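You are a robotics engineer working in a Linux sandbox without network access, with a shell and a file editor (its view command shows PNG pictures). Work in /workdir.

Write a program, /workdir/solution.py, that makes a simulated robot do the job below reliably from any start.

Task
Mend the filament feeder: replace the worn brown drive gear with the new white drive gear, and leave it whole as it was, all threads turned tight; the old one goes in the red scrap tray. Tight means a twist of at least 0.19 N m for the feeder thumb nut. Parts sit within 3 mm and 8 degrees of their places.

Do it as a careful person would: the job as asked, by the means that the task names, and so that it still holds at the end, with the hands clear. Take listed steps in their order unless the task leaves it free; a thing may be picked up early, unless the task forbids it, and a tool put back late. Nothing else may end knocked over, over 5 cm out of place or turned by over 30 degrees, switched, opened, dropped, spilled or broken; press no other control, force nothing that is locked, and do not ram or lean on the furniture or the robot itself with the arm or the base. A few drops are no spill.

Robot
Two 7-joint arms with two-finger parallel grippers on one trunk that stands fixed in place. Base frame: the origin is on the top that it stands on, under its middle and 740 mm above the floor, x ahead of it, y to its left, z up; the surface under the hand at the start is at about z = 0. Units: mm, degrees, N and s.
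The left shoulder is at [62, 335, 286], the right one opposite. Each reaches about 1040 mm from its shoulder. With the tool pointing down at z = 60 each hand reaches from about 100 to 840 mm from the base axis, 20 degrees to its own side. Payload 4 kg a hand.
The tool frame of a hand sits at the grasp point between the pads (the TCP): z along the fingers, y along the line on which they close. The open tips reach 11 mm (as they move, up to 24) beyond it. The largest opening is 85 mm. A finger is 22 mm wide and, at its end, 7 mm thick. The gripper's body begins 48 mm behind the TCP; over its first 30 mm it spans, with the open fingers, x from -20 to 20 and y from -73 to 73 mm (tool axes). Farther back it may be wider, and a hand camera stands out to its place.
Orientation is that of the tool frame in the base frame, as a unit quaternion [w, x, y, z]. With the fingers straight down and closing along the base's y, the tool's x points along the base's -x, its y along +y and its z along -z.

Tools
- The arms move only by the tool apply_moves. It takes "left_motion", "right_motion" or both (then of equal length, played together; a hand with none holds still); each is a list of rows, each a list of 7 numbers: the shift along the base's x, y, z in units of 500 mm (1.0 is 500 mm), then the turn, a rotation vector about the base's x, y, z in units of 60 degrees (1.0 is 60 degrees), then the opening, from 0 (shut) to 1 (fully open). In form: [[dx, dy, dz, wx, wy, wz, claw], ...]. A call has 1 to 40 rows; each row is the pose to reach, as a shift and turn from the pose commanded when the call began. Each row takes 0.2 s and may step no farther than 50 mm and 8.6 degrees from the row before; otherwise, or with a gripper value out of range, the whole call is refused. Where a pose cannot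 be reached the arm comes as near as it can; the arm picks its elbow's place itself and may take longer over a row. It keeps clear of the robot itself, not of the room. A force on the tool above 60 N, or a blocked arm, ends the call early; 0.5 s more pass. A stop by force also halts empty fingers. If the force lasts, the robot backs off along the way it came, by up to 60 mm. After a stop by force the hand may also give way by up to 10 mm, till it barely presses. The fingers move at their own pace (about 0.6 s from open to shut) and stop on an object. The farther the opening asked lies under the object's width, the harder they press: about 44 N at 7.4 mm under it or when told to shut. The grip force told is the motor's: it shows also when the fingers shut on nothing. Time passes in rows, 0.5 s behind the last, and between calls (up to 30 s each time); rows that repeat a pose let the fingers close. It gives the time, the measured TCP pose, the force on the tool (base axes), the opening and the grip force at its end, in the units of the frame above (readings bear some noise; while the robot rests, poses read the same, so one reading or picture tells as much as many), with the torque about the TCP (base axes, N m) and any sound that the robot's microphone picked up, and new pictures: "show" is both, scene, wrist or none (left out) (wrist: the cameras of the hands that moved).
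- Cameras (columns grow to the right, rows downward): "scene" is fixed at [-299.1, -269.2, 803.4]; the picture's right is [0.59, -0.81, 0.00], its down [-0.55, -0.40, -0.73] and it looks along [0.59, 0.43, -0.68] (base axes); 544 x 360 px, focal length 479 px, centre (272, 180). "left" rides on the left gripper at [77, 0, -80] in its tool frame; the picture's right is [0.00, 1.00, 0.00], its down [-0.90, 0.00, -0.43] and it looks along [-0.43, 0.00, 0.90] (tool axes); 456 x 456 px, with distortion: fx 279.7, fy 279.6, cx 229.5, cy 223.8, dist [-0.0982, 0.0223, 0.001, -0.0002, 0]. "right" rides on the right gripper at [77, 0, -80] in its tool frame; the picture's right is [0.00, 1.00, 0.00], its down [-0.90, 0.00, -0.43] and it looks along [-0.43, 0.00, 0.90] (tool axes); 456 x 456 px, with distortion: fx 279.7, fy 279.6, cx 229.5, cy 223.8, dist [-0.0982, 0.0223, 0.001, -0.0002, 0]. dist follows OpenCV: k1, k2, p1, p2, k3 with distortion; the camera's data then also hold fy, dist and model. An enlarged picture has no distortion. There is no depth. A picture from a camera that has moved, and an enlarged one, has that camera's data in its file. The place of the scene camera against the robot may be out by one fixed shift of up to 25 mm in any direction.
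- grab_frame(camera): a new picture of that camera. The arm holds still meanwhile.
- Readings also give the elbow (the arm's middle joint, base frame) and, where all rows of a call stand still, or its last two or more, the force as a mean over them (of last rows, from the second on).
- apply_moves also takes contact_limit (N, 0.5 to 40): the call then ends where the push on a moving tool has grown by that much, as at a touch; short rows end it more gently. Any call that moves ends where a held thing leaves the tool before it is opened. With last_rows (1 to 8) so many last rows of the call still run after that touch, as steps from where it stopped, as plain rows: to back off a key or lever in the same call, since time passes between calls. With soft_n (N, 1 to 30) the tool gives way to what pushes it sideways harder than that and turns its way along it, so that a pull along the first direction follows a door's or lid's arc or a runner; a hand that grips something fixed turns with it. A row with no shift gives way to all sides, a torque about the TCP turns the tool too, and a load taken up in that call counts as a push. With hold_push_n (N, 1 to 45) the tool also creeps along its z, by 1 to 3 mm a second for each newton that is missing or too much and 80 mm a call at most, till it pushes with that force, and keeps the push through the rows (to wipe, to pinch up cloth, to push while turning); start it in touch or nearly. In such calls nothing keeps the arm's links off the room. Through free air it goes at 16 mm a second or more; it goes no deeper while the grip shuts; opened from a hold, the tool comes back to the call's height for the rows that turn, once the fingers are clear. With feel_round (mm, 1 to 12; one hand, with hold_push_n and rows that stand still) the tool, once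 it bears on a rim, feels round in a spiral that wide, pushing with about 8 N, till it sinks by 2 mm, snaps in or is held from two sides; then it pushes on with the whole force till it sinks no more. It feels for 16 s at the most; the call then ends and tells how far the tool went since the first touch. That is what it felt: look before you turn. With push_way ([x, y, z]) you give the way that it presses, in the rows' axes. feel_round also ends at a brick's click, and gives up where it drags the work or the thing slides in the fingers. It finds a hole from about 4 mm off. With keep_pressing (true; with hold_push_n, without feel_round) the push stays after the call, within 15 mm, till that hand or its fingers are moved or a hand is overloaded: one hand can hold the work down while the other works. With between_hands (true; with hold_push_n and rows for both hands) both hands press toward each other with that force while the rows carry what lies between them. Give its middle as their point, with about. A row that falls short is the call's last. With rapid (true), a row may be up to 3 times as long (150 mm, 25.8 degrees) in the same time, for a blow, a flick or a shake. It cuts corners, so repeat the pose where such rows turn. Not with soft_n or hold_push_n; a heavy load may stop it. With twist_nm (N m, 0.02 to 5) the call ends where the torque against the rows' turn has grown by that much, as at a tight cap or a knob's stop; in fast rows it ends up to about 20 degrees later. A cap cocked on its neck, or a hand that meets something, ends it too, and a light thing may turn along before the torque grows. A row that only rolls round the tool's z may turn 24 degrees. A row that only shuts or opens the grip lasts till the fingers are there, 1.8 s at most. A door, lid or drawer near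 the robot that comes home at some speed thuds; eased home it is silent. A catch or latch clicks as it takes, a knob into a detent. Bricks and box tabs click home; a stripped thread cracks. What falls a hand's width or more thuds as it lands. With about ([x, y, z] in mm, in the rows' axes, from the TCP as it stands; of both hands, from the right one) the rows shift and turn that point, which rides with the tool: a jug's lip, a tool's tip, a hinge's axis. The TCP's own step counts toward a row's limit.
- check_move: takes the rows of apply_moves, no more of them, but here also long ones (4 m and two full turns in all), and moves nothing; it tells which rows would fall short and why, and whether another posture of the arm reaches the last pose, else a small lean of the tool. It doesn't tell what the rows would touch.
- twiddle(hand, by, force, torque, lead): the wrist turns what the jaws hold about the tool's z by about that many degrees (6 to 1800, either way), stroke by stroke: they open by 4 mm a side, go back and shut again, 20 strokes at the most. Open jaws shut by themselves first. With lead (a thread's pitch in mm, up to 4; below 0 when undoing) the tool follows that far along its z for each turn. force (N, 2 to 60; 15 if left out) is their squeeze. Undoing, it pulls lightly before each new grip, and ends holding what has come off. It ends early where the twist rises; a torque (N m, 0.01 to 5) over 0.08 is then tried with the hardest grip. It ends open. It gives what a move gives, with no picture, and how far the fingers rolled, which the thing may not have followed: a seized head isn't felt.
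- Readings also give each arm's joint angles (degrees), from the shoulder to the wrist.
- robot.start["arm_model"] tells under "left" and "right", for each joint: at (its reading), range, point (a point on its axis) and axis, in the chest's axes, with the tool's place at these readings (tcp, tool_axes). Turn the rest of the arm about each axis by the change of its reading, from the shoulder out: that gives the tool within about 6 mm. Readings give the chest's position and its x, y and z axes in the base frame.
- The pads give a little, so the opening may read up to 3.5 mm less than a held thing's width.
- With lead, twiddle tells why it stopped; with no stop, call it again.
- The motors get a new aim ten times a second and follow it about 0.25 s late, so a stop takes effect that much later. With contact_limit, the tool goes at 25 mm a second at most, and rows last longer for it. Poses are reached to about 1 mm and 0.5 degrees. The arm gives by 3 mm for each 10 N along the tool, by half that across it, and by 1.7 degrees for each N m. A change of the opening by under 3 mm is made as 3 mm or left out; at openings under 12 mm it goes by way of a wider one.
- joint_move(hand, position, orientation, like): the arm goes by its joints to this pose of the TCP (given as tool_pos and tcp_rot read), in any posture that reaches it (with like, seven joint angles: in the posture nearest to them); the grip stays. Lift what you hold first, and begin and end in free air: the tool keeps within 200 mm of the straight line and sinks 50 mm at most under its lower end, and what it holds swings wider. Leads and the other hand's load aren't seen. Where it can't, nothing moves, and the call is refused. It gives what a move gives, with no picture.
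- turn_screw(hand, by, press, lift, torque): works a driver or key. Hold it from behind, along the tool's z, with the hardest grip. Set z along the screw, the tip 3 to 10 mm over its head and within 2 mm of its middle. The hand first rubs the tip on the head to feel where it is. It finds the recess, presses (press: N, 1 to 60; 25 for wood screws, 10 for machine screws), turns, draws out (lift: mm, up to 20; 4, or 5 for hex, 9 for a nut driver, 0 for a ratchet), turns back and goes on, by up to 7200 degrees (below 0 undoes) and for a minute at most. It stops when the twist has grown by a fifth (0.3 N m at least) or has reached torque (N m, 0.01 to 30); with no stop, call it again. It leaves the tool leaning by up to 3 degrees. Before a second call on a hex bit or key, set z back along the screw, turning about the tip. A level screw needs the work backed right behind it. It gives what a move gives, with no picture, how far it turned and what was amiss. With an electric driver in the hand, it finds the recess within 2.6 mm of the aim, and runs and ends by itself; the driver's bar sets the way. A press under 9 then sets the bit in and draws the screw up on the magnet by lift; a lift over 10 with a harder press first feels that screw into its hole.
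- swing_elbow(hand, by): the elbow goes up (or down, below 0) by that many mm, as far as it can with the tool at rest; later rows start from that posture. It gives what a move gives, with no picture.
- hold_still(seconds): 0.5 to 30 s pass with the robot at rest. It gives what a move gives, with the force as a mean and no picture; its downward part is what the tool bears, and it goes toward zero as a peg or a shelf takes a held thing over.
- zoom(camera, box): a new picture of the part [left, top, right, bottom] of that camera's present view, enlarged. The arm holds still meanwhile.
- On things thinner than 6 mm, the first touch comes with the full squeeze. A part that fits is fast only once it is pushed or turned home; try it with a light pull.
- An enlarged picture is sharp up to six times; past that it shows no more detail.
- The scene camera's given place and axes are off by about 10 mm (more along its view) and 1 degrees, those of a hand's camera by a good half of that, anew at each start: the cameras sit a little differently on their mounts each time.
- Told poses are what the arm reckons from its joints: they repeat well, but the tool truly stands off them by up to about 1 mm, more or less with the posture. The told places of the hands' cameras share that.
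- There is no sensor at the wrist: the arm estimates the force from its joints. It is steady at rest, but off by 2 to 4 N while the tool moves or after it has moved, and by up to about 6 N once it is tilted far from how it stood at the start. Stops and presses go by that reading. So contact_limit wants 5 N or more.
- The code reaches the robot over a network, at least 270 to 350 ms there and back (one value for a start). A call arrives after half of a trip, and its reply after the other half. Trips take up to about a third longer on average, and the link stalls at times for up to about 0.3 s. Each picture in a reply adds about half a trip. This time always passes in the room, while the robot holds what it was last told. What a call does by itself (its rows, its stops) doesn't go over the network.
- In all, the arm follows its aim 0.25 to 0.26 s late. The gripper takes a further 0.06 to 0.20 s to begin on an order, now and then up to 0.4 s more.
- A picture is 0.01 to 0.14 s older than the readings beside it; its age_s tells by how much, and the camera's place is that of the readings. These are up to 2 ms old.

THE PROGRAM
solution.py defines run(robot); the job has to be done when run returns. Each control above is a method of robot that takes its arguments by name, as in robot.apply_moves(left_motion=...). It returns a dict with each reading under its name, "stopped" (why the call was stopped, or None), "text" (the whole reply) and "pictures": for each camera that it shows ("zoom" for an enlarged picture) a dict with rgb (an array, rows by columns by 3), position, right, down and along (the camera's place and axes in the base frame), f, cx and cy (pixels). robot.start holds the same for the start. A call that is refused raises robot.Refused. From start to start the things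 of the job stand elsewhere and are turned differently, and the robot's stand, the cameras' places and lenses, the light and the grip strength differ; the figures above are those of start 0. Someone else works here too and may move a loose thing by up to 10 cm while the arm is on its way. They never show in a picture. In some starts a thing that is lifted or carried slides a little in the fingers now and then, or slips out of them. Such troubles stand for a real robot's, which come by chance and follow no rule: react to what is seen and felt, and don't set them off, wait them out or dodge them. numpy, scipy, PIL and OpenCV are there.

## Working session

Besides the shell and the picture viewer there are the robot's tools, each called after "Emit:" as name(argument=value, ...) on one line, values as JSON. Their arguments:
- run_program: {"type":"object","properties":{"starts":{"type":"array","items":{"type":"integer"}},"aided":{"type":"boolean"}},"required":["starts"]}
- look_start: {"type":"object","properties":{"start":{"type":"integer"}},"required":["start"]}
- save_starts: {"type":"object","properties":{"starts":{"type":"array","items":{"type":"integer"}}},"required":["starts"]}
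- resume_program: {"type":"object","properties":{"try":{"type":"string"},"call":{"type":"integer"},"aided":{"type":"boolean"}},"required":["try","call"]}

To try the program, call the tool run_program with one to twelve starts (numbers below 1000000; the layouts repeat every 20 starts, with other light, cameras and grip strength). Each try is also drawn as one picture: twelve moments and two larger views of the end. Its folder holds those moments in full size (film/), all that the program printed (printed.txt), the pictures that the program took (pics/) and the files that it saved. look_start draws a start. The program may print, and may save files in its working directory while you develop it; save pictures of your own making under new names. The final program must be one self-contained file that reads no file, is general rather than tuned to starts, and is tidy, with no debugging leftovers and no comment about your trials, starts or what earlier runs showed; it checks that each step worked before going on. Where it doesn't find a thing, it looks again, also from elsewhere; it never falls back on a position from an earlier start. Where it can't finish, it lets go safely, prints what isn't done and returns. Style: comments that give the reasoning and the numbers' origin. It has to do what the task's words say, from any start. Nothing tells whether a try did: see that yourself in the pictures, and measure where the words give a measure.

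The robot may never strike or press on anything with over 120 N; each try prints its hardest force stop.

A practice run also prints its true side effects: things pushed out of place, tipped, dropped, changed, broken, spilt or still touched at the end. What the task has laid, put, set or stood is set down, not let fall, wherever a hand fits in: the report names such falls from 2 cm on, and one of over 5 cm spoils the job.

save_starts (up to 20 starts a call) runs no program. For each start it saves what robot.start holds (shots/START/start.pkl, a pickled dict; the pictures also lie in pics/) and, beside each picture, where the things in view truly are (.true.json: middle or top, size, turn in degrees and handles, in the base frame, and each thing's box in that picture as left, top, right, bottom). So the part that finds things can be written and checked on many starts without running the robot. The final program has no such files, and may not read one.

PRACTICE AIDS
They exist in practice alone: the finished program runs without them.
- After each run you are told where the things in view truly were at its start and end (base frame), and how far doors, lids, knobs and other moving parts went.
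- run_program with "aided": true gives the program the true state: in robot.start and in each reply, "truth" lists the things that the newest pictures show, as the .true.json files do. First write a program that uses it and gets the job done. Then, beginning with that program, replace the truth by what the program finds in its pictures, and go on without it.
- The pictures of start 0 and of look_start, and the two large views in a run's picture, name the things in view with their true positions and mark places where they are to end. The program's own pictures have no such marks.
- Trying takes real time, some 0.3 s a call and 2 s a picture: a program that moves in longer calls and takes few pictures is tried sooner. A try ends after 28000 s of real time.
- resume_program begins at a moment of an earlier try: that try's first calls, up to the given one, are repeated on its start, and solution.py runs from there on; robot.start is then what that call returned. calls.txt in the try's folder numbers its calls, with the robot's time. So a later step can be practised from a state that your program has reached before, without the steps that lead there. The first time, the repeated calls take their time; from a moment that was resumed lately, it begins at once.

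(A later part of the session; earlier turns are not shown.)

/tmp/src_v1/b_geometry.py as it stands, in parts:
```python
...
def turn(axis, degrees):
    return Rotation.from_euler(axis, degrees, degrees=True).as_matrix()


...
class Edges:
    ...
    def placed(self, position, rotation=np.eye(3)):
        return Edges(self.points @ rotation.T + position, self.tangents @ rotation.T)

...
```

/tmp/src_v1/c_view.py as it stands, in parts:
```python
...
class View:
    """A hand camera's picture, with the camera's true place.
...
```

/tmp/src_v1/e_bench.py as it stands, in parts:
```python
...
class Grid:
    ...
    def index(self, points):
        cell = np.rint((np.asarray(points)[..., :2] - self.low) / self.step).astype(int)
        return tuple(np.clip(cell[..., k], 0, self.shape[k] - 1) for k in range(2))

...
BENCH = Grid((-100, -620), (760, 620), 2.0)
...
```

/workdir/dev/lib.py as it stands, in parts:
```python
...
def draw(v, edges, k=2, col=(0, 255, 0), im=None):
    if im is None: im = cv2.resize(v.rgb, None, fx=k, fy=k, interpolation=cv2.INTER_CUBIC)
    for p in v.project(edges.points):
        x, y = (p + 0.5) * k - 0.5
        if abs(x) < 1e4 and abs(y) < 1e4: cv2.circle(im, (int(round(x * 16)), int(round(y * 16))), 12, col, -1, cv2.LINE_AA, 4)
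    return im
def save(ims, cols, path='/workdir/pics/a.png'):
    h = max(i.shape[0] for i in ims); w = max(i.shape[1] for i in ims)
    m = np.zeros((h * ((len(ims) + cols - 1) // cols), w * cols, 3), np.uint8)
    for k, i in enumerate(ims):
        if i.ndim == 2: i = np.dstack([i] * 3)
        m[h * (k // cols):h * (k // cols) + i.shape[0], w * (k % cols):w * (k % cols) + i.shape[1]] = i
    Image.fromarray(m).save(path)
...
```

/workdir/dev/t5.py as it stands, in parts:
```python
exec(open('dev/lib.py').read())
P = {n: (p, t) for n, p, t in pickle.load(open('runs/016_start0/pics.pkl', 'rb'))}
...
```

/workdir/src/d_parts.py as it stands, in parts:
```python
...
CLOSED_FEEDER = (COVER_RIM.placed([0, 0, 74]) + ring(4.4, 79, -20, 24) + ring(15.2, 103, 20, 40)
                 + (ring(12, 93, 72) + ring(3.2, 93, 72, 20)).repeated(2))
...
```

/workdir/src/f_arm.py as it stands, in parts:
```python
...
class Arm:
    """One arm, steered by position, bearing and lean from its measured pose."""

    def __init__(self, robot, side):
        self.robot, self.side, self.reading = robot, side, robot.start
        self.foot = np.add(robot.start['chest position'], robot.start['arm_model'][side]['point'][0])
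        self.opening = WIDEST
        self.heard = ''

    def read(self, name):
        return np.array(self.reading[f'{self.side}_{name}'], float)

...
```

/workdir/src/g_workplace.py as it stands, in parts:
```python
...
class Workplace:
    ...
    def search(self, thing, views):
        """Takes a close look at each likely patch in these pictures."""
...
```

Emit:
run_program(starts=[1,2,3,4,5,6,7,8,9,10,11,12], aided=true)

```text
start 1: the program ran to its end; ended at 822 s after 287 calls; force stops 0; side effects: none; picture: runs/020_start1/film.png
truly, at the start (base frame, mm): steel pinion middle [185.0, 220.0, 46.0], turned -72.0 degrees; new white drive gear middle [304.0, 44.0, 16.0], turned -86.0 degrees; orange gear cover middle [185.0, 200.0, 80.0], turned -90.0 degrees; feeder thumb nut middle [185.0, 272.0, 86.0], turned -90.0 degrees; feeder thumb nut middle [185.0, 128.0, 86.0], turned -90.0 degrees; yellow feed wheel middle [185.0, 220.0, 94.0], turned -90.0 degrees; worn brown drive gear middle [185.0, 180.0, 50.0], turned -90.0 degrees; red scrap tray inside top [300.0, -200.0, 4.0], turned -90.0 degrees; leaflet middle [504.0, 150.0, 133.0], turned -97.0 degrees; gear peg middle [180.0, 0.0, 9.0], turned -90.0 degrees; red scrap tray middle [300.0, -200.0, 14.0], turned -90.0 degrees
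truly, at the end (base frame, mm): steel pinion middle [185.0, 220.0, 46.0], turned -70.0 degrees; new white drive gear middle [304.0, 44.0, 16.0], turned -86.0 degrees; thrust bearing middle [360.0, -330.0, 4.0], turned -90.0 degrees; orange gear cover middle [431.0, -280.0, 6.0], turned -90.0 degrees; feeder thumb nut middle [300.0, 151.0, 7.0], turned 121.0 degrees; feeder thumb nut middle [261.0, -49.0, 7.0], turned -31.0 degrees; yellow feed wheel middle [301.0, 219.0, 10.0], turned -90.0 degrees; worn brown drive gear middle [300.0, -201.0, 20.0], turned -91.0 degrees; red scrap tray inside top [300.0, -200.0, 4.0], turned -90.0 degrees; gear peg middle [180.0, 0.0, 9.0], turned -90.0 degrees; red scrap tray middle [300.0, -200.0, 14.0], turned -90.0 degrees; leaflet middle [504.0, 150.0, 133.0], turned -97.0 degrees
Stopped: the hand has no room there or does not reach. Not done: fit the white drive gear; fit the thrust bearing; fit the gear cover; fit the thumb nut by the gear; fit the thumb nut by the wheel; fit the feed wheel.

start 2: the program ran to its end; ended at 752 s after 1036 calls; force stops 0; side effects: none; picture: runs/020_start2/film.png
truly, at the start (base frame, mm): new white drive gear middle [378.0, 126.0, 16.0], turned -60.0 degrees; orange gear cover middle [235.0, 200.0, 80.0], turned -90.0 degrees; feeder thumb nut middle [235.0, 272.0, 86.0], turned -90.0 degrees; feeder thumb nut middle [235.0, 128.0, 86.0], turned -90.0 degrees; yellow feed wheel middle [235.0, 220.0, 94.0], turned -90.0 degrees; worn brown drive gear middle [235.0, 180.0, 50.0], turned -90.0 degrees; red scrap tray inside top [350.0, -200.0, 4.0], turned -90.0 degrees; gear peg middle [344.0, 88.0, 9.0], turned -94.0 degrees; leaflet middle [599.0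, 253.0, 133.0], turned -97.0 degrees; red scrap tray middle [350.0, -200.0, 14.0], turned -90.0 degrees
truly, at the end (base frame, mm): new white drive gear middle [378.0, 126.0, 16.0], turned -60.0 degrees; orange gear cover middle [235.0, 200.0, 80.0], turned -90.0 degrees; feeder thumb nut middle [235.0, 272.0, 86.0], turned -90.0 degrees; feeder thumb nut middle [235.0, 128.0, 86.0], turned -90.0 degrees; yellow feed wheel middle [235.0, 220.0, 94.0], turned -90.0 degrees; worn brown drive gear middle [235.0, 180.0, 50.0], turned -90.0 degrees; red scrap tray inside top [350.0, -200.0, 4.0], turned -90.0 degrees
Stopped: the feeder was not found. Not done: find the feeder, the new gear and the tray; take off the feed wheel; take off the thumb nut by the wheel; take off the thumb nut by the gear; take off the gear cover; take off the thrust bearing; put the old gear in the tray; fit the white drive gear; fit the thrust bearing; fit the gear cover; fit the thumb nut by the gear; fit the thumb nut by the wheel; fit the feed wheel.

start 3: the program ran to its end; ended at 307 s after 292 calls; force stops 0; side effects: none; picture: runs/020_start3/film.png
truly, at the start (base frame, mm): steel pinion middle [235.0, 170.0, 46.0], turned -72.0 degrees; new white drive gear middle [359.0, 104.0, 16.0], turned 159.0 degrees; orange gear cover middle [235.0, 150.0, 80.0], turned -90.0 degrees; feeder thumb nut middle [235.0, 222.0, 86.0], turned -90.0 degrees; feeder thumb nut middle [235.0, 78.0, 86.0], turned -90.0 degrees; yellow feed wheel middle [235.0, 170.0, 94.0], turned -90.0 degrees; worn brown drive gear middle [235.0, 130.0, 50.0], turned -90.0 degrees; red scrap tray inside top [350.0, -250.0, 4.0], turned -90.0 degrees; leaflet middle [619.0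, 287.0, 133.0], turned -101.0 degrees; gear peg middle [230.0, -50.0, 9.0], turned -90.0 degrees; red scrap tray middle [350.0, -250.0, 14.0], turned -90.0 degrees
truly, at the end (base frame, mm): steel pinion middle [235.0, 170.0, 46.0], turned -72.0 degrees; new white drive gear middle [359.0, 104.0, 16.0], turned 159.0 degrees; orange gear cover middle [235.0, 150.0, 80.0], turned -90.0 degrees; feeder thumb nut middle [235.0, 222.0, 86.0], turned -90.0 degrees; feeder thumb nut middle [235.0, 78.0, 86.0], turned -90.0 degrees; yellow feed wheel middle [310.0, -9.0, 10.0], turned -61.0 degrees; worn brown drive gear middle [235.0, 130.0, 50.0], turned -90.0 degrees; red scrap tray inside top [350.0, -250.0, 4.0], turned -90.0 degrees; gear peg middle [230.0, -50.0, 9.0], turned -90.0 degrees; red scrap tray middle [350.0, -250.0, 14.0], turned -90.0 degrees
Stopped: the hand has no room there or does not reach. Not done: take off the thumb nut by the wheel; take off the thumb nut by the gear; take off the gear cover; take off the thrust bearing; put the old gear in the tray; fit the white drive gear; fit the thrust bearing; fit the gear cover; fit the thumb nut by the gear; fit the thumb nut by the wheel; fit the feed wheel.

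start 4: the program ran to its end; ended at 757 s after 294 calls; force stops 0; side effects: none; picture: runs/020_start4/film.png
truly, at the start (base frame, mm): new white drive gear middle [100.0, -126.0, 16.0], turned -144.0 degrees; orange gear cover middle [235.0, 50.0, 80.0], turned -90.0 degrees; feeder thumb nut middle [235.0, 122.0, 86.0], turned -90.0 degrees; feeder thumb nut middle [235.0, -22.0, 86.0], turned -90.0 degrees; yellow feed wheel middle [235.0, 70.0, 94.0], turned -90.0 degrees; worn brown drive gear middle [235.0, 30.0, 50.0], turned -90.0 degrees; red scrap tray inside top [350.0, -350.0, 4.0], turned -90.0 degrees; leaflet middle [630.0, -62.0, 133.0], turned -93.0 degrees; red scrap tray middle [350.0, -350.0, 14.0], turned -90.0 degrees; gear peg middle [230.0, -150.0, 9.0], turned -90.0 degrees
truly, at the end (base frame, mm): steel pinion middle [235.0, 70.0, 46.0], turned -72.0 degrees; new white drive gear middle [100.0, -126.0, 16.0], turned -144.0 degrees; thrust bearing middle [350.0, 2.0, 4.0], turned -89.0 degrees; orange gear cover middle [119.0, 141.0, 6.0], turned -90.0 degrees; feeder thumb nut middle [240.0, 210.0, 7.0], turned -93.0 degrees; feeder thumb nut middle [310.0, -100.0, 7.0], turned 87.0 degrees; yellow feed wheel middle [350.0, 71.0, 10.0], turned -90.0 degrees; worn brown drive gear middle [351.0, -350.0, 20.0], turned -91.0 degrees; red scrap tray inside top [350.0, -350.0, 4.0], turned -90.0 degrees; gear peg middle [230.0, -150.0, 9.0], turned -90.0 degrees
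Stopped: the hand has no room there or does not reach. Not done: fit the white drive gear; fit the thrust bearing; fit the gear cover; fit the thumb nut by the gear; fit the thumb nut by the wheel; fit the feed wheel.

start 5: the program ran to its end; ended at 719 s after 263 calls; force stops 0; side effects: none; picture: runs/020_start5/film.png
truly, at the start (base frame, mm): steel pinion middle [135.0, 70.0, 46.0], turned -72.0 degrees; new white drive gear middle [213.0, -134.0, 16.0], turned -152.0 degrees; orange gear cover middle [135.0, 50.0, 80.0], turned -90.0 degrees; feeder thumb nut middle [135.0, 122.0, 86.0], turned -90.0 degrees; feeder thumb nut middle [135.0, -22.0, 86.0], turned -90.0 degrees; yellow feed wheel middle [135.0, 70.0, 94.0], turned -90.0 degrees; worn brown drive gear middle [135.0, 30.0, 50.0], turned -90.0 degrees; red scrap tray inside top [250.0, -350.0, 4.0], turned -90.0 degrees; leaflet middle [492.0, -65.0, 133.0], turned -80.0 degrees; gear peg middle [130.0, -150.0, 9.0], turned -90.0 degrees
truly, at the end (base frame, mm): steel pinion middle [135.0, 70.0, 46.0], turned -72.0 degrees; new white drive gear middle [213.0, -134.0, 16.0], turned -152.0 degrees; thrust bearing middle [135.0, 30.0, 70.0], turned -90.0 degrees; orange gear cover middle [310.0, -70.0, 6.0], turned -90.0 degrees; feeder thumb nut middle [240.0, 170.0, 7.0], turned 89.0 degrees; feeder thumb nut middle [251.0, -40.0, 7.0], turned 75.0 degrees; yellow feed wheel middle [250.0, 31.0, 10.0], turned -90.0 degrees; worn brown drive gear middle [135.0, 30.0, 50.0], turned -90.0 degrees; red scrap tray inside top [250.0, -350.0, 4.0], turned -90.0 degrees; gear peg middle [130.0, -150.0, 9.0], turned -90.0 degrees; leaflet middle [492.0, -65.0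, 133.0], turned -80.0 degrees
Stopped: the hand has no room there or does not reach. Not done: take off the thrust bearing; put the old gear in the tray; fit the white drive gear; fit the thrust bearing; fit the gear cover; fit the thumb nut by the gear; fit the thumb nut by the wheel; fit the feed wheel.

start 6: the program ran to its end; ended at 122 s after 80 calls; force stops 0; side effects: none; picture: runs/020_start6/film.png
truly, at the start (base frame, mm): new white drive gear middle [151.0, 2.0, 16.0], turned -85.0 degrees; orange gear cover middle [235.0, 150.0, 80.0], turned -90.0 degrees; feeder thumb nut middle [235.0, 78.0, 86.0], turned -90.0 degrees; yellow feed wheel middle [235.0, 170.0, 94.0], turned -90.0 degrees; worn brown drive gear middle [235.0, 130.0, 50.0], turned -90.0 degrees; red scrap tray inside top [350.0, -250.0, 4.0], turned -90.0 degrees; leaflet middle [544.0, 133.0, 133.0], turned -74.0 degrees; gear peg middle [230.0, -50.0, 9.0], turned -90.0 degrees; red scrap tray middle [350.0, -250.0, 14.0], turned -90.0 degrees
truly, at the end (base frame, mm): new white drive gear middle [151.0, 2.0, 16.0], turned -85.0 degrees; orange gear cover middle [235.0, 150.0, 80.0], turned -90.0 degrees; feeder thumb nut middle [235.0, 222.0, 86.0], turned -90.0 degrees; feeder thumb nut middle [235.0, 78.0, 86.0], turned -90.0 degrees; yellow feed wheel middle [331.0, -40.0, 10.0], turned -30.0 degrees; worn brown drive gear middle [235.0, 130.0, 50.0], turned -90.0 degrees; red scrap tray inside top [350.0, -250.0, 4.0], turned -90.0 degrees; gear peg middle [230.0, -50.0, 9.0], turned -90.0 degrees; leaflet middle [544.0, 133.0, 133.0], turned -74.0 degrees; red scrap tray middle [350.0, -250.0, 14.0], turned -90.0 degrees
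Stopped: the hand has no room there or does not reach. Not done: take off the thumb nut by the wheel; take off the thumb nut by the gear; take off the gear cover; take off the thrust bearing; put the old gear in the tray; fit the white drive gear; fit the thrust bearing; fit the gear cover; fit the thumb nut by the gear; fit the thumb nut by the wheel; fit the feed wheel.

start 7: the program ran to its end; ended at 1345 s after 424 calls; force stops 0; side effects: none; picture: runs/020_start7/film.png
truly, at the start (base frame, mm): new white drive gear middle [347.0, -195.0, 16.0], turned 22.0 degrees; orange gear cover middle [235.0, 50.0, 80.0], turned -90.0 degrees; feeder thumb nut middle [235.0, 122.0, 86.0], turned -90.0 degrees; feeder thumb nut middle [235.0, -22.0, 86.0], turned -90.0 degrees; yellow feed wheel middle [235.0, 70.0, 94.0], turned -90.0 degrees; worn brown drive gear middle [235.0, 30.0, 50.0], turned -90.0 degrees; red scrap tray inside top [350.0, -350.0, 4.0], turned -90.0 degrees; leaflet middle [554.0, 103.0, 133.0], turned -109.0 degrees; gear peg middle [230.0, -150.0, 9.0], turned -90.0 degrees; red scrap tray middle [350.0, -350.0, 14.0], turned -90.0 degrees
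truly, at the end (base frame, mm): new white drive gear middle [235.0, 30.0, 50.0], turned 21.0 degrees; orange gear cover middle [235.0, 50.0, 80.0], turned -90.0 degrees; feeder thumb nut middle [235.0, 122.0, 86.0], turned -120.0 degrees; feeder thumb nut middle [235.0, -22.0, 86.0], turned 102.0 degrees; yellow feed wheel middle [235.0, 70.0, 94.0], turned -90.0 degrees; worn brown drive gear middle [350.0, -350.0, 20.0], turned -91.0 degrees; red scrap tray inside top [350.0, -350.0, 4.0], turned -90.0 degrees; gear peg middle [230.0, -150.0, 9.0], turned -90.0 degrees; leaflet middle [554.0, 103.0, 133.0], turned -109.0 degrees
The feeder is mended and the old gear is in the scrap tray.

start 8: the program ran to its end; ended at 749 s after 267 calls; force stops 0; side effects: none; picture: runs/020_start8/film.png
truly, at the start (base frame, mm): new white drive gear middle [135.0, -169.0, 16.0], turned -161.0 degrees; orange gear cover middle [235.0, 100.0, 80.0], turned -90.0 degrees; feeder thumb nut middle [235.0, 172.0, 86.0], turned -90.0 degrees; feeder thumb nut middle [235.0, 28.0, 86.0], turned -90.0 degrees; yellow feed wheel middle [235.0, 120.0, 94.0], turned -90.0 degrees; worn brown drive gear middle [235.0, 80.0, 50.0], turned -90.0 degrees; red scrap tray inside top [350.0, -300.0, 4.0], turned -90.0 degrees; leaflet middle [528.0, 18.0, 133.0], turned -104.0 degrees; gear peg middle [230.0, -100.0, 9.0], turned -90.0 degrees; red scrap tray middle [350.0, -300.0, 14.0], turned -90.0 degrees
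truly, at the end (base frame, mm): steel pinion middle [235.0, 120.0, 46.0], turned -72.0 degrees; new white drive gear middle [135.0, -169.0, 16.0], turned -161.0 degrees; thrust bearing middle [310.0, -160.0, 4.0], turned -89.0 degrees; orange gear cover middle [321.0, -490.0, 6.0], turned -59.0 degrees; feeder thumb nut middle [350.0, -431.0, 7.0], turned 120.0 degrees; feeder thumb nut middle [470.0, -380.0, 7.0], turned 89.0 degrees; yellow feed wheel middle [320.0, -40.0, 10.0], turned -90.0 degrees; worn brown drive gear middle [350.0, -299.0, 20.0], turned -90.0 degrees; red scrap tray inside top [350.0, -300.0, 4.0], turned -90.0 degrees; gear peg middle [230.0, -100.0, 9.0], turned -90.0 degrees; red scrap tray middle [350.0, -300.0, 14.0], turned -90.0 degrees; leaflet middle [528.0, 18.0, 133.0], turned -104.0 degrees
Stopped: the hand has no room there or does not reach. Not done: fit the white drive gear; fit the thrust bearing; fit the gear cover; fit the thumb nut by the gear; fit the thumb nut by the wheel; fit the feed wheel.

start 9: the program ran to its end; ended at 929 s after 1162 calls; force stops 0; side effects: none; picture: runs/020_start9/film.png
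truly, at the start (base frame, mm): new white drive gear middle [369.0, 38.0, 16.0], turned -13.0 degrees; orange gear cover middle [235.0, 200.0, 80.0], turned -90.0 degrees; feeder thumb nut middle [235.0, 272.0, 86.0], turned -90.0 degrees; feeder thumb nut middle [235.0, 128.0, 86.0], turned -90.0 degrees; yellow feed wheel middle [235.0, 220.0, 94.0], turned -90.0 degrees; worn brown drive gear middle [235.0, 180.0, 50.0], turned -90.0 degrees; red scrap tray inside top [350.0, -200.0, 4.0], turned -90.0 degrees; leaflet middle [528.0, 311.0, 133.0], turned -90.0 degrees; gear peg middle [230.0, 0.0, 9.0], turned -90.0 degrees; red scrap tray middle [350.0, -200.0, 14.0], turned -90.0 degrees
truly, at the end (base frame, mm): new white drive gear middle [369.0, 38.0, 16.0], turned -13.0 degrees; orange gear cover middle [235.0, 200.0, 80.0], turned -90.0 degrees; feeder thumb nut middle [235.0, 272.0, 86.0], turned -90.0 degrees; feeder thumb nut middle [235.0, 128.0, 86.0], turned -90.0 degrees; yellow feed wheel middle [235.0, 220.0, 94.0], turned -90.0 degrees; worn brown drive gear middle [235.0, 180.0, 50.0], turned -90.0 degrees; red scrap tray inside top [350.0, -200.0, 4.0], turned -90.0 degrees; leaflet middle [528.0, 311.0, 133.0], turned -90.0 degrees
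Stopped: the feeder was not found. Not done: find the feeder, the new gear and the tray; take off the feed wheel; take off the thumb nut by the wheel; take off the thumb nut by the gear; take off the gear cover; take off the thrust bearing; put the old gear in the tray; fit the white drive gear; fit the thrust bearing; fit the gear cover; fit the thumb nut by the gear; fit the thumb nut by the wheel; fit the feed wheel.

start 10: the program ran to its end; ended at 119 s after 78 calls; force stops 0; side effects: none; picture: runs/020_start10/film.png
truly, at the start (base frame, mm): new white drive gear middle [105.0, 29.0, 16.0], turned 107.0 degrees; orange gear cover middle [235.0, 150.0, 80.0], turned -90.0 degrees; feeder thumb nut middle [235.0, 222.0, 86.0], turned -90.0 degrees; feeder thumb nut middle [235.0, 78.0, 86.0], turned -90.0 degrees; yellow feed wheel middle [235.0, 170.0, 94.0], turned -90.0 degrees; worn brown drive gear middle [235.0, 130.0, 50.0], turned -90.0 degrees; red scrap tray inside top [350.0, -250.0, 4.0], turned -90.0 degrees; leaflet middle [602.0, 94.0, 133.0], turned -95.0 degrees; gear peg middle [230.0, -50.0, 9.0], turned -90.0 degrees; red scrap tray middle [350.0, -250.0, 14.0], turned -90.0 degrees
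truly, at the end (base frame, mm): new white drive gear middle [105.0, 29.0, 16.0], turned 107.0 degrees; orange gear cover middle [235.0, 150.0, 80.0], turned -90.0 degrees; feeder thumb nut middle [235.0, 222.0, 86.0], turned -90.0 degrees; feeder thumb nut middle [235.0, 78.0, 86.0], turned -90.0 degrees; yellow feed wheel middle [351.0, 131.0, 10.0], turned -59.0 degrees; worn brown drive gear middle [235.0, 130.0, 50.0], turned -90.0 degrees; red scrap tray inside top [350.0, -250.0, 4.0], turned -90.0 degrees; leaflet middle [602.0, 94.0, 133.0], turned -95.0 degrees; gear peg middle [230.0, -50.0, 9.0], turned -90.0 degrees
Stopped: the hand has no room there or does not reach. Not done: take off the thumb nut by the wheel; take off the thumb nut by the gear; take off the gear cover; take off the thrust bearing; put the old gear in the tray; fit the white drive gear; fit the thrust bearing; fit the gear cover; fit the thumb nut by the gear; fit the thumb nut by the wheel; fit the feed wheel.

start 11: the program ran to its end; ended at 121 s after 81 calls; force stops 0; side effects: none; picture: runs/020_start11/film.png
truly, at the start (base frame, mm): new white drive gear middle [223.0, 36.0, 16.0], turned 82.0 degrees; orange gear cover middle [235.0, 150.0, 80.0], turned -90.0 degrees; feeder thumb nut middle [235.0, 222.0, 86.0], turned -90.0 degrees; feeder thumb nut middle [235.0, 78.0, 86.0], turned -90.0 degrees; yellow feed wheel middle [235.0, 170.0, 94.0], turned -90.0 degrees; worn brown drive gear middle [235.0, 130.0, 50.0], turned -90.0 degrees; red scrap tray inside top [350.0, -250.0, 4.0], turned -90.0 degrees; leaflet middle [593.0, 65.0, 133.0], turned -77.0 degrees; gear peg middle [230.0, -50.0, 9.0], turned -90.0 degrees; red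 scrap tray middle [350.0, -250.0, 14.0], turned -90.0 degrees
truly, at the end (base frame, mm): new white drive gear middle [223.0, 36.0, 16.0], turned 82.0 degrees; orange gear cover middle [235.0, 150.0, 80.0], turned -90.0 degrees; feeder thumb nut middle [235.0, 222.0, 86.0], turned -90.0 degrees; feeder thumb nut middle [235.0, 78.0, 86.0], turned -90.0 degrees; yellow feed wheel middle [350.0, 140.0, 10.0], turned -59.0 degrees; worn brown drive gear middle [235.0, 130.0, 50.0], turned -90.0 degrees; red scrap tray inside top [350.0, -250.0, 4.0], turned -90.0 degrees; leaflet middle [593.0, 65.0, 133.0], turned -77.0 degrees; gear peg middle [230.0, -50.0, 9.0], turned -90.0 degrees
Stopped: the hand has no room there or does not reach. Not done: take off the thumb nut by the wheel; take off the thumb nut by the gear; take off the gear cover; take off the thrust bearing; put the old gear in the tray; fit the white drive gear; fit the thrust bearing; fit the gear cover; fit the thumb nut by the gear; fit the thumb nut by the wheel; fit the feed wheel.

start 12: the program ran to its end; ended at 891 s after 344 calls; force stops 0; side effects: none; picture: runs/020_start12/film.png
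truly, at the start (base frame, mm): new white drive gear middle [75.0, 191.0, 16.0], turned 67.0 degrees; orange gear cover middle [185.0, 150.0, 80.0], turned -90.0 degrees; feeder thumb nut middle [185.0, 222.0, 86.0], turned -90.0 degrees; feeder thumb nut middle [185.0, 78.0, 86.0], turned -90.0 degrees; yellow feed wheel middle [185.0, 170.0, 94.0], turned -90.0 degrees; worn brown drive gear middle [185.0, 130.0, 50.0], turned -90.0 degrees; red scrap tray inside top [300.0, -250.0, 4.0], turned -90.0 degrees; leaflet middle [489.0, 179.0, 133.0], turned -98.0 degrees; gear peg middle [180.0, -50.0, 9.0], turned -90.0 degrees; red scrap tray middle [300.0, -250.0, 14.0], turned -90.0 degrees
truly, at the end (base frame, mm): steel pinion middle [185.0, 170.0, 46.0], turned -72.0 degrees; new white drive gear middle [75.0, 191.0, 16.0], turned 67.0 degrees; thrust bearing middle [280.0, -61.0, 4.0], turned -89.0 degrees; orange gear cover middle [430.0, -201.0, 6.0], turned -90.0 degrees; feeder thumb nut middle [300.0, 101.0, 7.0], turned -91.0 degrees; feeder thumb nut middle [261.0, 1.0, 7.0], turned 86.0 degrees; yellow feed wheel middle [300.0, 170.0, 10.0], turned -104.0 degrees; worn brown drive gear middle [301.0, -250.0, 20.0], turned -89.0 degrees; red scrap tray inside top [300.0, -250.0, 4.0], turned -90.0 degrees; gear peg middle [180.0, -50.0, 9.0], turned -90.0 degrees
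Stopped: the hand has no room there or does not reach. Not done: fit the white drive gear; fit the thrust bearing; fit the gear cover; fit the thumb nut by the gear; fit the thumb nut by the wheel; fit the feed wheel.
```

```bash
cd /workdir; cat > dev/maps.py <<'EOF'
exec(open('dev/lib.py').read())
import sys
ims = []
for r in sys.argv[1:]:
    S = pickle.load(open(f'runs/{r}/states.pkl', 'rb'))
    st = pickle.loads(S[max(S)])
    f = st['job'][0]
    im = cv2.applyColorMap(np.clip(f / 330 * 255, 0, 255).astype(np.uint8), cv2.COLORMAP_TURBO)[..., ::-1].copy()
    im[f == 0] = 255
    for d, p in st['things']:
        if d['position'] is not None:
            i, j = BENCH.index(d['position']); cv2.circle(im, (int(j), int(i)), 5, (0, 0, 0), -1)
    im = np.ascontiguousarray(im[::-1, ::-1]); cv2.putText(im, r, (10, 25), 0, 0.8, (0, 0, 0), 2)
    ims.append(im)
save(ims, 3)
EOF
python3 dev/maps.py 020_start{1,3,4,5,6,7,8,10,12}; grep -c check: runs/020_start*/log.txt; grep "check:" runs/020_start3/log.txt | head -5 | cut -c1-240; head -30 runs/020_start2/log.txt | cut -c1-240
```

```text
runs/020_start1/log.txt:21
runs/020_start10/log.txt:3
runs/020_start11/log.txt:3
runs/020_start12/log.txt:5
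runs/020_start2/log.txt:742
runs/020_start3/log.txt:133
runs/020_start4/log.txt:40
runs/020_start5/log.txt:5
runs/020_start6/log.txt:3
runs/020_start7/log.txt:3
runs/020_start8/log.txt:12
runs/020_start9/log.txt:868
   29.0 c014     check: right hand would fall short: row 2 (row 2: joint 1 at its end (1 is at the shoulder); short by 20.0 mm and 0.0 degrees; another posture of the arm reaches the l
   29.0 c015     check: right hand would fall short: row 2, 3 (row 2: joint 1 at its end (1 is at the shoulder); short by 87.0 mm and 0.0 degrees; another posture of the arm reaches th
   29.0 c016     check: right hand would fall short: row 3, 4 (row 3: joint 1 at its end (1 is at the shoulder); short by 60.0 mm and 23.0 degrees; no clear posture reaches the last po
  130.2 c080     check: right hand would fall short: row 1, 2 (row 1: joint 1 at its end (1 is at the shoulder); short by 85.0 mm and 0.0 degrees; another posture of the arm reaches th
  130.2 c081     check: right hand would fall short: row 2, 3, 4 (row 2: joint 1 at its end (1 is at the shoulder); short by 11.0 mm and 6.0 degrees; no clear posture reaches the last 
    0.0 c000 STEP 0
    0.0 c000 get_ready
    2.8 c002   survey False
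   28.2 c014     check: right hand would fall short: row 2 (row 2: joint 1 at its end (1 is at the shoulder); short by 22.0 mm and 0.0 degrees; another posture of the arm reaches the l
   28.2 c015     check: right hand would fall short: row 2, 3 (row 2: joint 1 at its end (1 is at the shoulder); short by 88.0 mm and 0.0 degrees; another posture of the arm reaches th
   28.2 c016     check: right hand would fall short: row 3, 4 (row 3: joint 1 at its end (1 is at the shoulder); short by 60.0 mm and 23.0 degrees; no clear posture reaches the last po
   39.9 c023   survey True
   62.6 c036     check: right hand would fall short: row 1, 2 (row 1: joint 1 at its end (1 is at the shoulder); short by 85.0 mm and 0.0 degrees; another posture of the arm reaches th
   62.6 c037     check: right hand would fall short: row 2, 3, 4 (row 2: joint 1 at its end (1 is at the shoulder); short by 11.0 mm and 7.0 degrees; another posture of the arm reaches
   72.4 c044   check: right hand would fall short: row 5, 6, 7, 8 (row 5: joint 1 at its end (1 is at the shoulder); short by 104.0 mm and 1.0 degrees; no clear posture reaches the l
   72.4 c045   check: right hand would fall short: row 5, 6, 7, 8 (row 5: joint 1 at its end (1 is at the shoulder); short by 104.0 mm and 6.0 degrees; another posture of the arm rea
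   72.4 c046   check: right hand would fall short: row 5, 6, 7, 8 (row 5: joint 1 at its end (1 is at the shoulder); short by 104.0 mm and 6.0 degrees; no clear posture reaches the l
   72.4 c047   check: right hand would fall short: row 5, 6, 7, 8 (row 5: joint 1 at its end (1 is at the shoulder); short by 104.0 mm and 11.0 degrees; no clear posture reaches the 
   72.4 c048   check: right hand would fall short: row 5, 6, 7, 8 (row 5: joint 1 at its end (1 is at the shoulder); short by 105.0 mm and 16.0 degrees; no clear posture reaches the 
   72.4 c049   check: right hand would fall short: row 5, 6, 7, 8 (row 5: joint 1 at its end (1 is at the shoulder); short by 105.0 mm and 21.0 degrees; another posture of the arm re
   72.4 c050   check: right hand would fall short: row 5, 6, 7, 8 (row 5: joint 1 at its end (1 is at the shoulder); short by 105.0 mm and 21.0 degrees; no clear posture reaches the 
   72.4 c050   TROUBLE the hand has no room there or does not reach
   72.4 c050   TROUBLE the hand has no room there or does not reach
   72.4 c050   TROUBLE the hand has no room there or does not reach
   72.4 c051   check: right hand would fall short: row 5, 6, 7, 8, 9 (row 5: joint 1 at its end (1 is at the shoulder); short by 103.0 mm and 8.0 degrees; another posture of the arm 
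   72.4 c052   check: right hand would fall short: row 5, 6, 7, 8 (row 5: joint 1 at its end (1 is at the shoulder); short by 103.0 mm and 8.0 degrees; another posture of the arm rea
   72.4 c052   TROUBLE the hand has no room there or does not reach
   72.4 c053   check: right hand would fall short: row 5, 6, 7, 8 (row 5: joint 1 at its end (1 is at the shoulder); short by 103.0 mm and 4.0 degrees; no clear posture reaches the l
   72.4 c054   check: right hand would fall short: row 5, 6, 7, 8 (row 5: joint 1 at its end (1 is at the shoulder); short by 103.0 mm and 8.0 degrees; another posture of the arm rea
   72.4 c055   check: right hand would fall short: row 5, 6, 7, 8 (row 5: joint 1 at its end (1 is at the shoulder); short by 103.0 mm and 8.0 degrees; no clear posture reaches the l
   72.4 c056   check: right hand would fall short: row 5, 6, 7, 8 (row 5: joint 1 at its end (1 is at the shoulder); short by 104.0 mm and 13.0 degrees; no clear posture reaches the 
   72.4 c057   check: right hand would fall short: row 5, 6, 7, 8 (row 5: joint 1 at its end (1 is at the shoulder); short by 104.0 mm and 18.0 degrees; no clear posture reaches the 
   72.4 c057   TROUBLE the hand has no room there or does not reach
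   72.4 c058   check: right hand would fall short: row 5, 6, 7, 8 (row 5: joint 1 at its end (1 is at the shoulder); short by 61.0 mm and 1.0 degrees; another posture of the arm reac
   72.4 c059   check: right hand would fall short: row 5, 6, 7, 8 (row 5: joint 1 at its end (1 is at the shoulder); short by 61.0 mm and 1.0 degrees; another posture of the arm reac
```

View /workdir/pics/a.png

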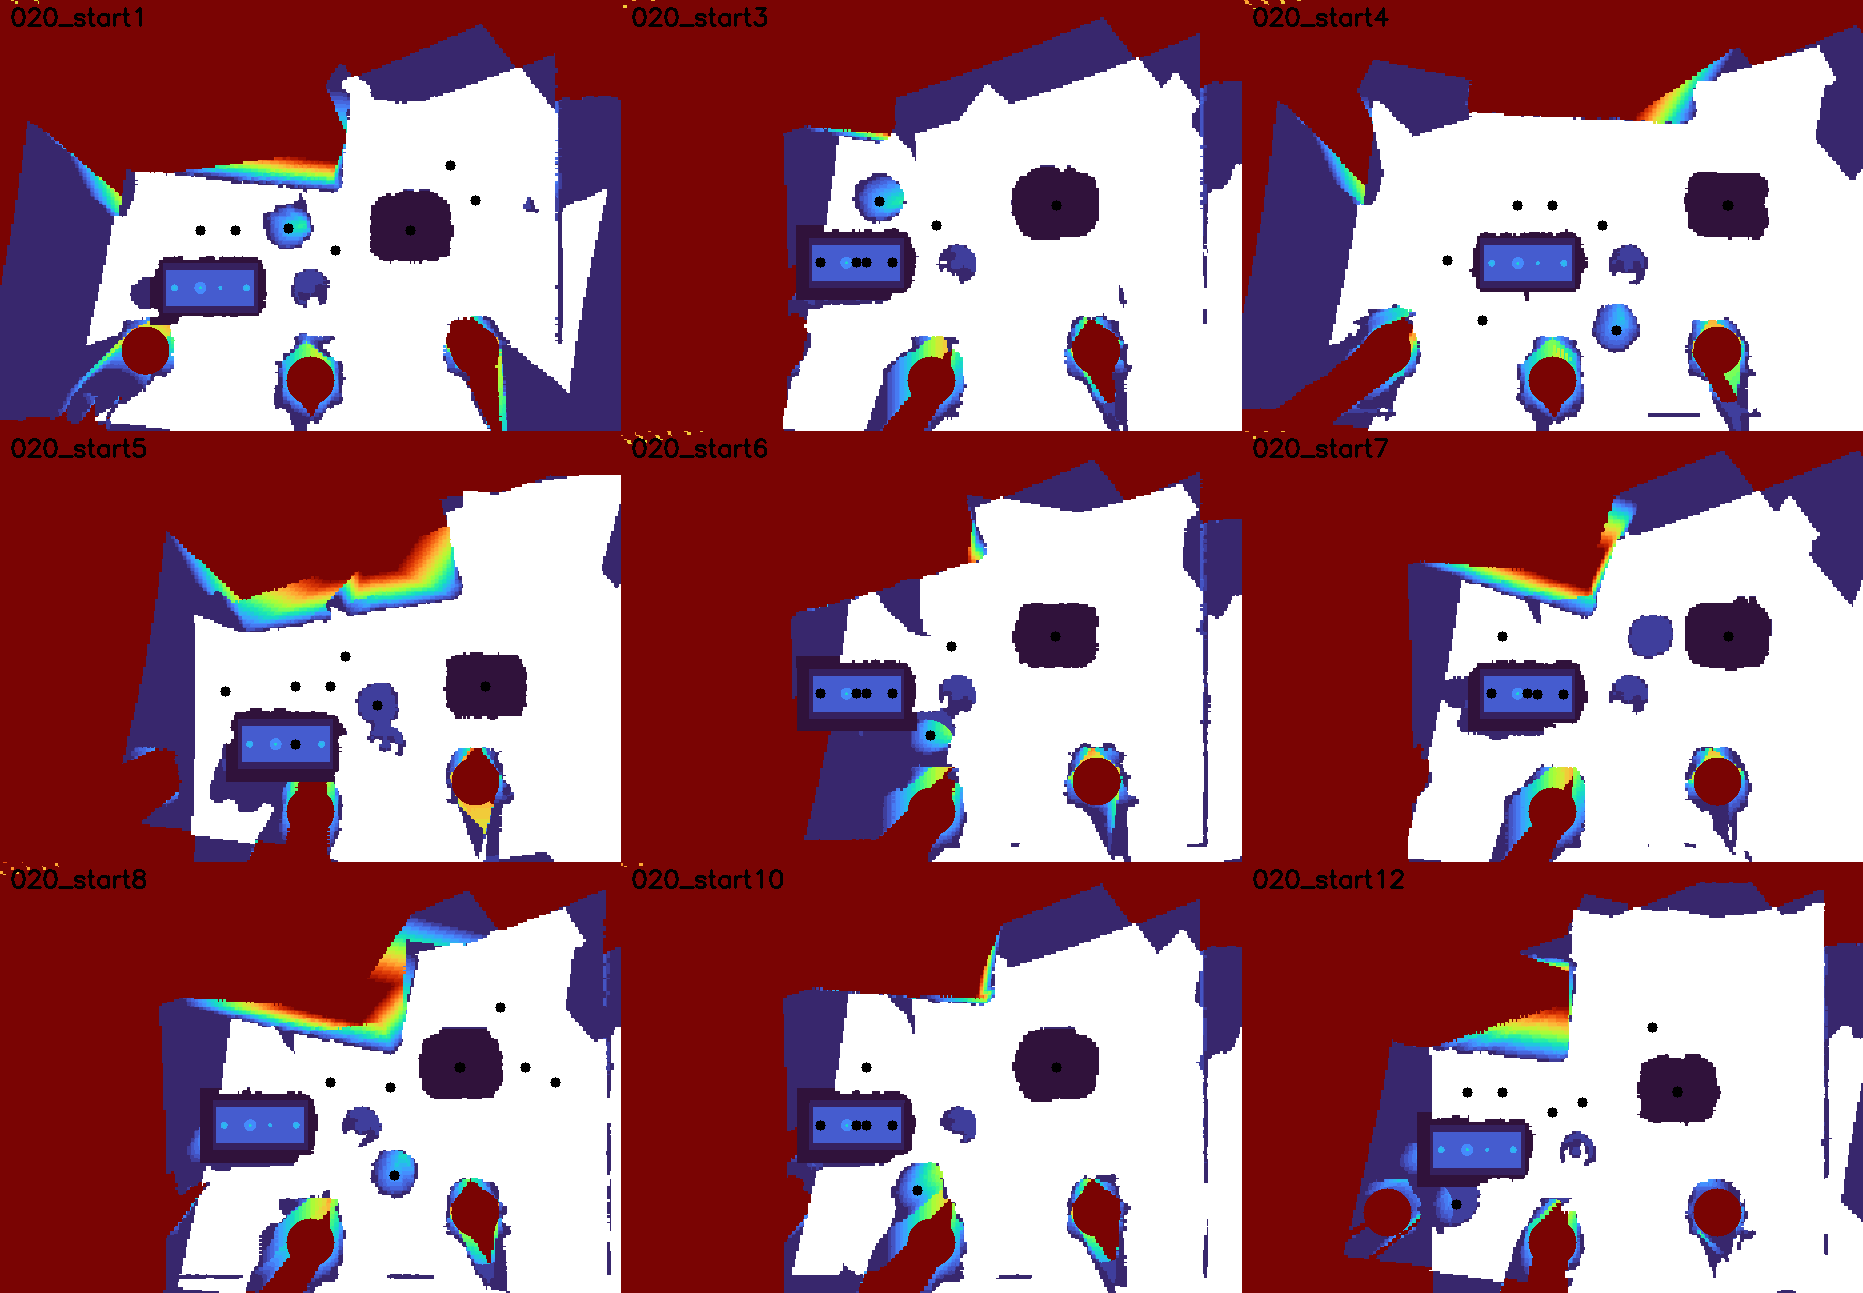

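```bash
cd /workdir; python3 - <<'EOF'
import pickle, numpy as np
for s in (0,2,3,7):
    st = pickle.load(open(f'shots/{s}/start.pkl','rb'))
    m = st['arm_model']['right']
    print(s, st['right_joint angles'], st['right_tool_pos'], st['right_tcp_rot'], st['right_elbow'], st['left_tool_pos'])
print({k: v for k, v in m.items()})
EOF
for s in 1 3 6 7 10 12; do echo == $s; grep "check:" runs/020_start$s/log.txt | head -4 | cut -c1-200; done; sed -n 1,60p runs/020_start3/log.txt | grep -v check: | cut -c1-200 | head -40
```

```text
0 [46.8, 20.7, 0.8, 79.4, -0.4, 79.8, 133.9] [376.2, 2.8, 314.6] [0.0, 0.001, 1.0, 0.002] [165.9, -224.9, 679.1] [412.1, 472.5, 318.4]
2 [50.4, 22.3, 4.1, 76.5, -1.5, 81.3, 133.6] [376.1, 19.1, 317.6] [0.0, 0.001, 1.0, 0.0] [166.0, -210.0, 675.1] [373.2, 395.1, 338.9]
3 [47.1, 20.2, 1.1, 70.9, -0.5, 89.0, 133.9] [375.8, 3.3, 365.4] [-0.001, 0.001, 1.0, 0.0] [163.1, -227.2, 680.9] [473.7, 572.6, 314.4]
7 [0.4, 20.5, -37.6, 86.2, 12.6, 77.5, 141.1] [438.9, -137.4, 305.6] [0.0, 0.001, 1.0, 0.001] [202.9, -336.1, 681.1] [357.3, 118.3, 369.2]
{'at': [0.37, 20.48, -37.56, 86.2, 12.56, 77.53, 141.06], 'range': [[-175.0, 175.0], [-126.0, 126.0], [-175.0, 175.0], [2.0, 145.0], [-175.0, 175.0], [-117.0, 117.0], [-175.0, 175.0]], 'point': [[60.0, -330.0, -128.3], [60.0, -335.4, 0.0], [133.7, -341.3, 197.1], [203.6, -335.8, 395.6], [358.4, -202.9, 352.2], [438.8, -137.8, 329.4], [438.7, -137.4, 162.0]], 'axis': [[0.0, 0.0, 1.0], [-0.0065, 1.0, 0.0], [-0.3499, -0.0023, -0.9368], [-0.5763, 0.7889, 0.2133], [-0.7601, -0.6133, 0.2147], [-0.6278, 0.7784, 0.0009], [-0.0003, -0.0014, 1.0]], 'slides': [False, False, False, False, False, False, False], 'tcp': [438.8, -137.2, 19.9], 'tool_axes': [[-1.0, 0.001, -0.0003], [0.001, 1.0, 0.0014], [0.0003, 0.0014, -1.0]]}
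== 1
    7.5 c006     check: right hand would fall short: row 6, 7, 8 (row 6: joint 6, 7 at its end (1 is at the shoulder); short by 9.0 mm and 9.0 degrees; another posture of the arm reach
   17.3 c016     check: right hand would fall short: row 4 (row 4: joint 6, 7 at its end (1 is at the shoulder); short by 23.0 mm and 23.0 degrees; no clear posture reaches the last po
   36.4 c030   check: right hand would fall short: row 3, 4, 5, 6 (row 3: the arm would meet the robot's body; short by 4.0 mm and 12.0 degrees; another posture of the arm reaches th
   36.4 c031   check: right hand would fall short: row 3, 4, 5, 6 (row 3: the arm would meet the robot's body; short by 7.0 mm and 33.0 degrees; another posture of the arm reaches th
== 3
   29.0 c014     check: right hand would fall short: row 2 (row 2: joint 1 at its end (1 is at the shoulder); short by 20.0 mm and 0.0 degrees; another posture of the arm reaches the l
   29.0 c015     check: right hand would fall short: row 2, 3 (row 2: joint 1 at its end (1 is at the shoulder); short by 87.0 mm and 0.0 degrees; another posture of the arm reaches th
   29.0 c016     check: right hand would fall short: row 3, 4 (row 3: joint 1 at its end (1 is at the shoulder); short by 60.0 mm and 23.0 degrees; no clear posture reaches the last po
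  130.2 c080     check: right hand would fall short: row 1, 2 (row 1: joint 1 at its end (1 is at the shoulder); short by 85.0 mm and 0.0 degrees; another posture of the arm reaches th
== 6
   29.9 c014     check: right hand would fall short: row 2 (row 2: joint 1 at its end (1 is at the shoulder); short by 22.0 mm and 0.0 degrees; another posture of the arm reaches the l
   29.9 c015     check: right hand would fall short: row 2, 3 (row 2: joint 1 at its end (1 is at the shoulder); short by 87.0 mm and 0.0 degrees; another posture of the arm reaches th
   29.9 c016     check: right hand would fall short: row 3, 4 (row 3: joint 1 at its end (1 is at the shoulder); short by 62.0 mm and 24.0 degrees; no clear posture reaches the last po
== 7
   31.4 c014     check: right hand would fall short: row 2 (row 2: joint 1 at its end (1 is at the shoulder); short by 22.0 mm and 0.0 degrees; another posture of the arm reaches the l
   31.4 c015     check: right hand would fall short: row 2, 3 (row 2: joint 1 at its end (1 is at the shoulder); short by 89.0 mm and 0.0 degrees; another posture of the arm reaches th
   31.4 c016     check: right hand would fall short: row 3, 4 (row 3: joint 1 at its end (1 is at the shoulder); short by 59.0 mm and 23.0 degrees; no clear posture reaches the last po
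== 10
   28.1 c014     check: right hand would fall short: row 2 (row 2: joint 1 at its end (1 is at the shoulder); short by 22.0 mm and 0.0 degrees; another posture of the arm reaches the l
   28.1 c015     check: right hand would fall short: row 2, 3 (row 2: joint 1 at its end (1 is at the shoulder); short by 89.0 mm and 0.0 degrees; another posture of the arm reaches th
   28.1 c016     check: right hand would fall short: row 3, 4 (row 3: joint 1 at its end (1 is at the shoulder); short by 62.0 mm and 24.0 degrees; no clear posture reaches the last po
== 12
   30.9 c015     check: right hand would fall short: row 2 (row 2: joint 1 at its end (1 is at the shoulder); short by 22.0 mm and 0.0 degrees; another posture of the arm reaches the l
   30.9 c016     check: right hand would fall short: row 2, 3 (row 2: joint 1 at its end (1 is at the shoulder); short by 87.0 mm and 0.0 degrees; another posture of the arm reaches th
   30.9 c017     check: right hand would fall short: row 3, 4 (row 3: joint 1 at its end (1 is at the shoulder); short by 60.0 mm and 23.0 degrees; no clear posture reaches the last po
  132.7 c082     check: right hand would fall short: row 1, 2 (row 1: joint 1 at its end (1 is at the shoulder); short by 85.0 mm and 0.0 degrees; another posture of the arm reaches th
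    0.0 c000 STEP 0
    0.0 c000 get_ready
    3.1 c002   survey False
   45.6 c025   = travel ([237.83, 144.21, 260.0] 62.75 0.00)
   45.6 c026   TROUBLE the hand has no room there or does not reach
   53.5 c030   = travel ([235.43, 194.16, 175.0] -17.25 0.00)
   56.6 c033   = travel ([237.83, 144.21, 175.0] -57.25 0.00)
   58.9 c036   = travel ([237.83, 144.21, 260.0] -57.25 0.00)
   62.7 c039   = travel ([240.22, 94.27, 175.0] 12.75 0.00)
   68.3 c043   = travel ([240.22, 94.27, 175.0] 102.75 0.00)
   68.3 c044   = calibrate False mount [0.0, 0.0, 0.0, 0.0, 0.0, 0.0] feeder [237.83, 144.21, 0.0] 92.75
   76.5 c047   = travel ([246.18, 144.22, 260.0] -81.25 0.00)
   79.2 c050   = travel ([253.78, 94.8, 175.0] -91.25 0.00)
   89.8 c054   = travel ([253.78, 94.8, 175.0] 198.75 0.00)
   93.7 c057   = travel ([246.18, 144.22, 175.0] 128.75 0.00)
   96.1 c060   = travel ([246.18, 144.22, 260.0] 128.75 0.00)
   96.1 c061   TROUBLE the hand has no room there or does not reach
  107.2 c066   = travel ([238.58, 193.63, 175.0] -71.25 0.00)
  107.2 c067   = calibrate False mount [0.0, 0.0, 0.0, 0.0, 0.0, 0.0] feeder [246.18, 144.22, 0.0] -81.25
  107.2 c067   survey True
  141.1 c098   TROUBLE the hand has no room there or does not reach
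  141.1 c108   TROUBLE the hand has no room there or does not reach
  141.1 c118   TROUBLE the hand has no room there or does not reach
```

```bash
cd /workdir; grep -h "= calibrate" runs/020_start*/log.txt | cut -c1-150 | awk '!seen[$0]++' | grep -v "False" ; grep -c "calibrate False" runs/020_start*/log.txt; cat > dev/t7.py <<'EOF'
exec(open('dev/lib.py').read())
P = [(n, p['zoom']) for n, p, t in pickle.load(open('runs/020_start3/pics.pkl', 'rb')) if 24 < n <= 44 and 'zoom' in p]
wires = CLOSED_FEEDER.placed([237.83, 144.21, 0.0], turn('z', 92.75))
ims = []
for n, p in P:
    v = View(p, np.zeros(6)); s, m = v.search(wires, 20); print(n, s, m)
    ims.append(draw(v, wires.placed(s), 1))
save(ims, 3)
EOF
python3 dev/t7.py
```

```text
   72.6 c066   = calibrate True mount [0.75, 5.71, 0.37, -0.39, 0.77, 0.46] feeder [185.2, 200.12, 0.0] 89.99
   68.4 c043   = calibrate True mount [4.56, 2.83, -8.2, 0.2, -0.42, 0.08] feeder [234.43, 149.07, 0.0] 89.91
   72.5 c047   = calibrate True mount [-2.38, -0.05, -4.44, -0.84, 0.08, -0.48] feeder [235.28, 150.67, 0.0] 90.15
  169.4 c110   = calibrate True mount [-1.68, 1.2, 4.88, -0.05, 0.05, 0.31] feeder [185.35, 150.58, 0.0] 89.95
  256.6 c256   = calibrate True mount [4.21, -0.99, -14.1, -0.16, 0.26, -0.11] feeder [235.4, 150.31, 0.0] 89.96
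   77.2 c050   = calibrate True mount [3.11, -0.6, 3.95, 0.09, 0.21, -0.11] feeder [234.71, 49.18, 0.0] 89.89
  169.9 c122   = calibrate True mount [-1.41, -0.04, 15.9, -0.22, 0.02, 0.51] feeder [134.58, 49.74, 0.0] 89.92
   67.3 c042   = calibrate True mount [-7.06, 2.39, 10.13, 0.16, 0.25, 0.08] feeder [235.61, 149.94, 0.0] 90.06
   65.8 c043   = calibrate True mount [0.19, 0.87, -7.1, 0.17, 0.46, 0.34] feeder [235.66, 49.7, 0.0] 89.94
   70.2 c046   = calibrate True mount [-0.75, -0.31, 4.11, 0.27, -0.6, -0.49] feeder [234.46, 100.61, 0.0] 90.07
runs/020_start1/log.txt:0
runs/020_start10/log.txt:0
runs/020_start11/log.txt:0
runs/020_start12/log.txt:2
runs/020_start2/log.txt:16
runs/020_start3/log.txt:4
runs/020_start4/log.txt:0
runs/020_start5/log.txt:2
runs/020_start6/log.txt:0
runs/020_start7/log.txt:0
runs/020_start8/log.txt:0
runs/020_start9/log.txt:16
26 [-11.33596727   9.63557218   0.        ] 0.29469074521600946
31 [1.91421706 9.5710853  0.        ] 0.2599710155660339
34 [5.60018069 3.92012648 0.        ] 0.2558746451309617
37 [4.55214806 6.82822209 0.        ] 0.33673265607838326
40 [0.         1.28537005 0.        ] 0.2690243147239773
44 [-10.51760565   5.25880283   0.        ] 0.2278465193866154
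```

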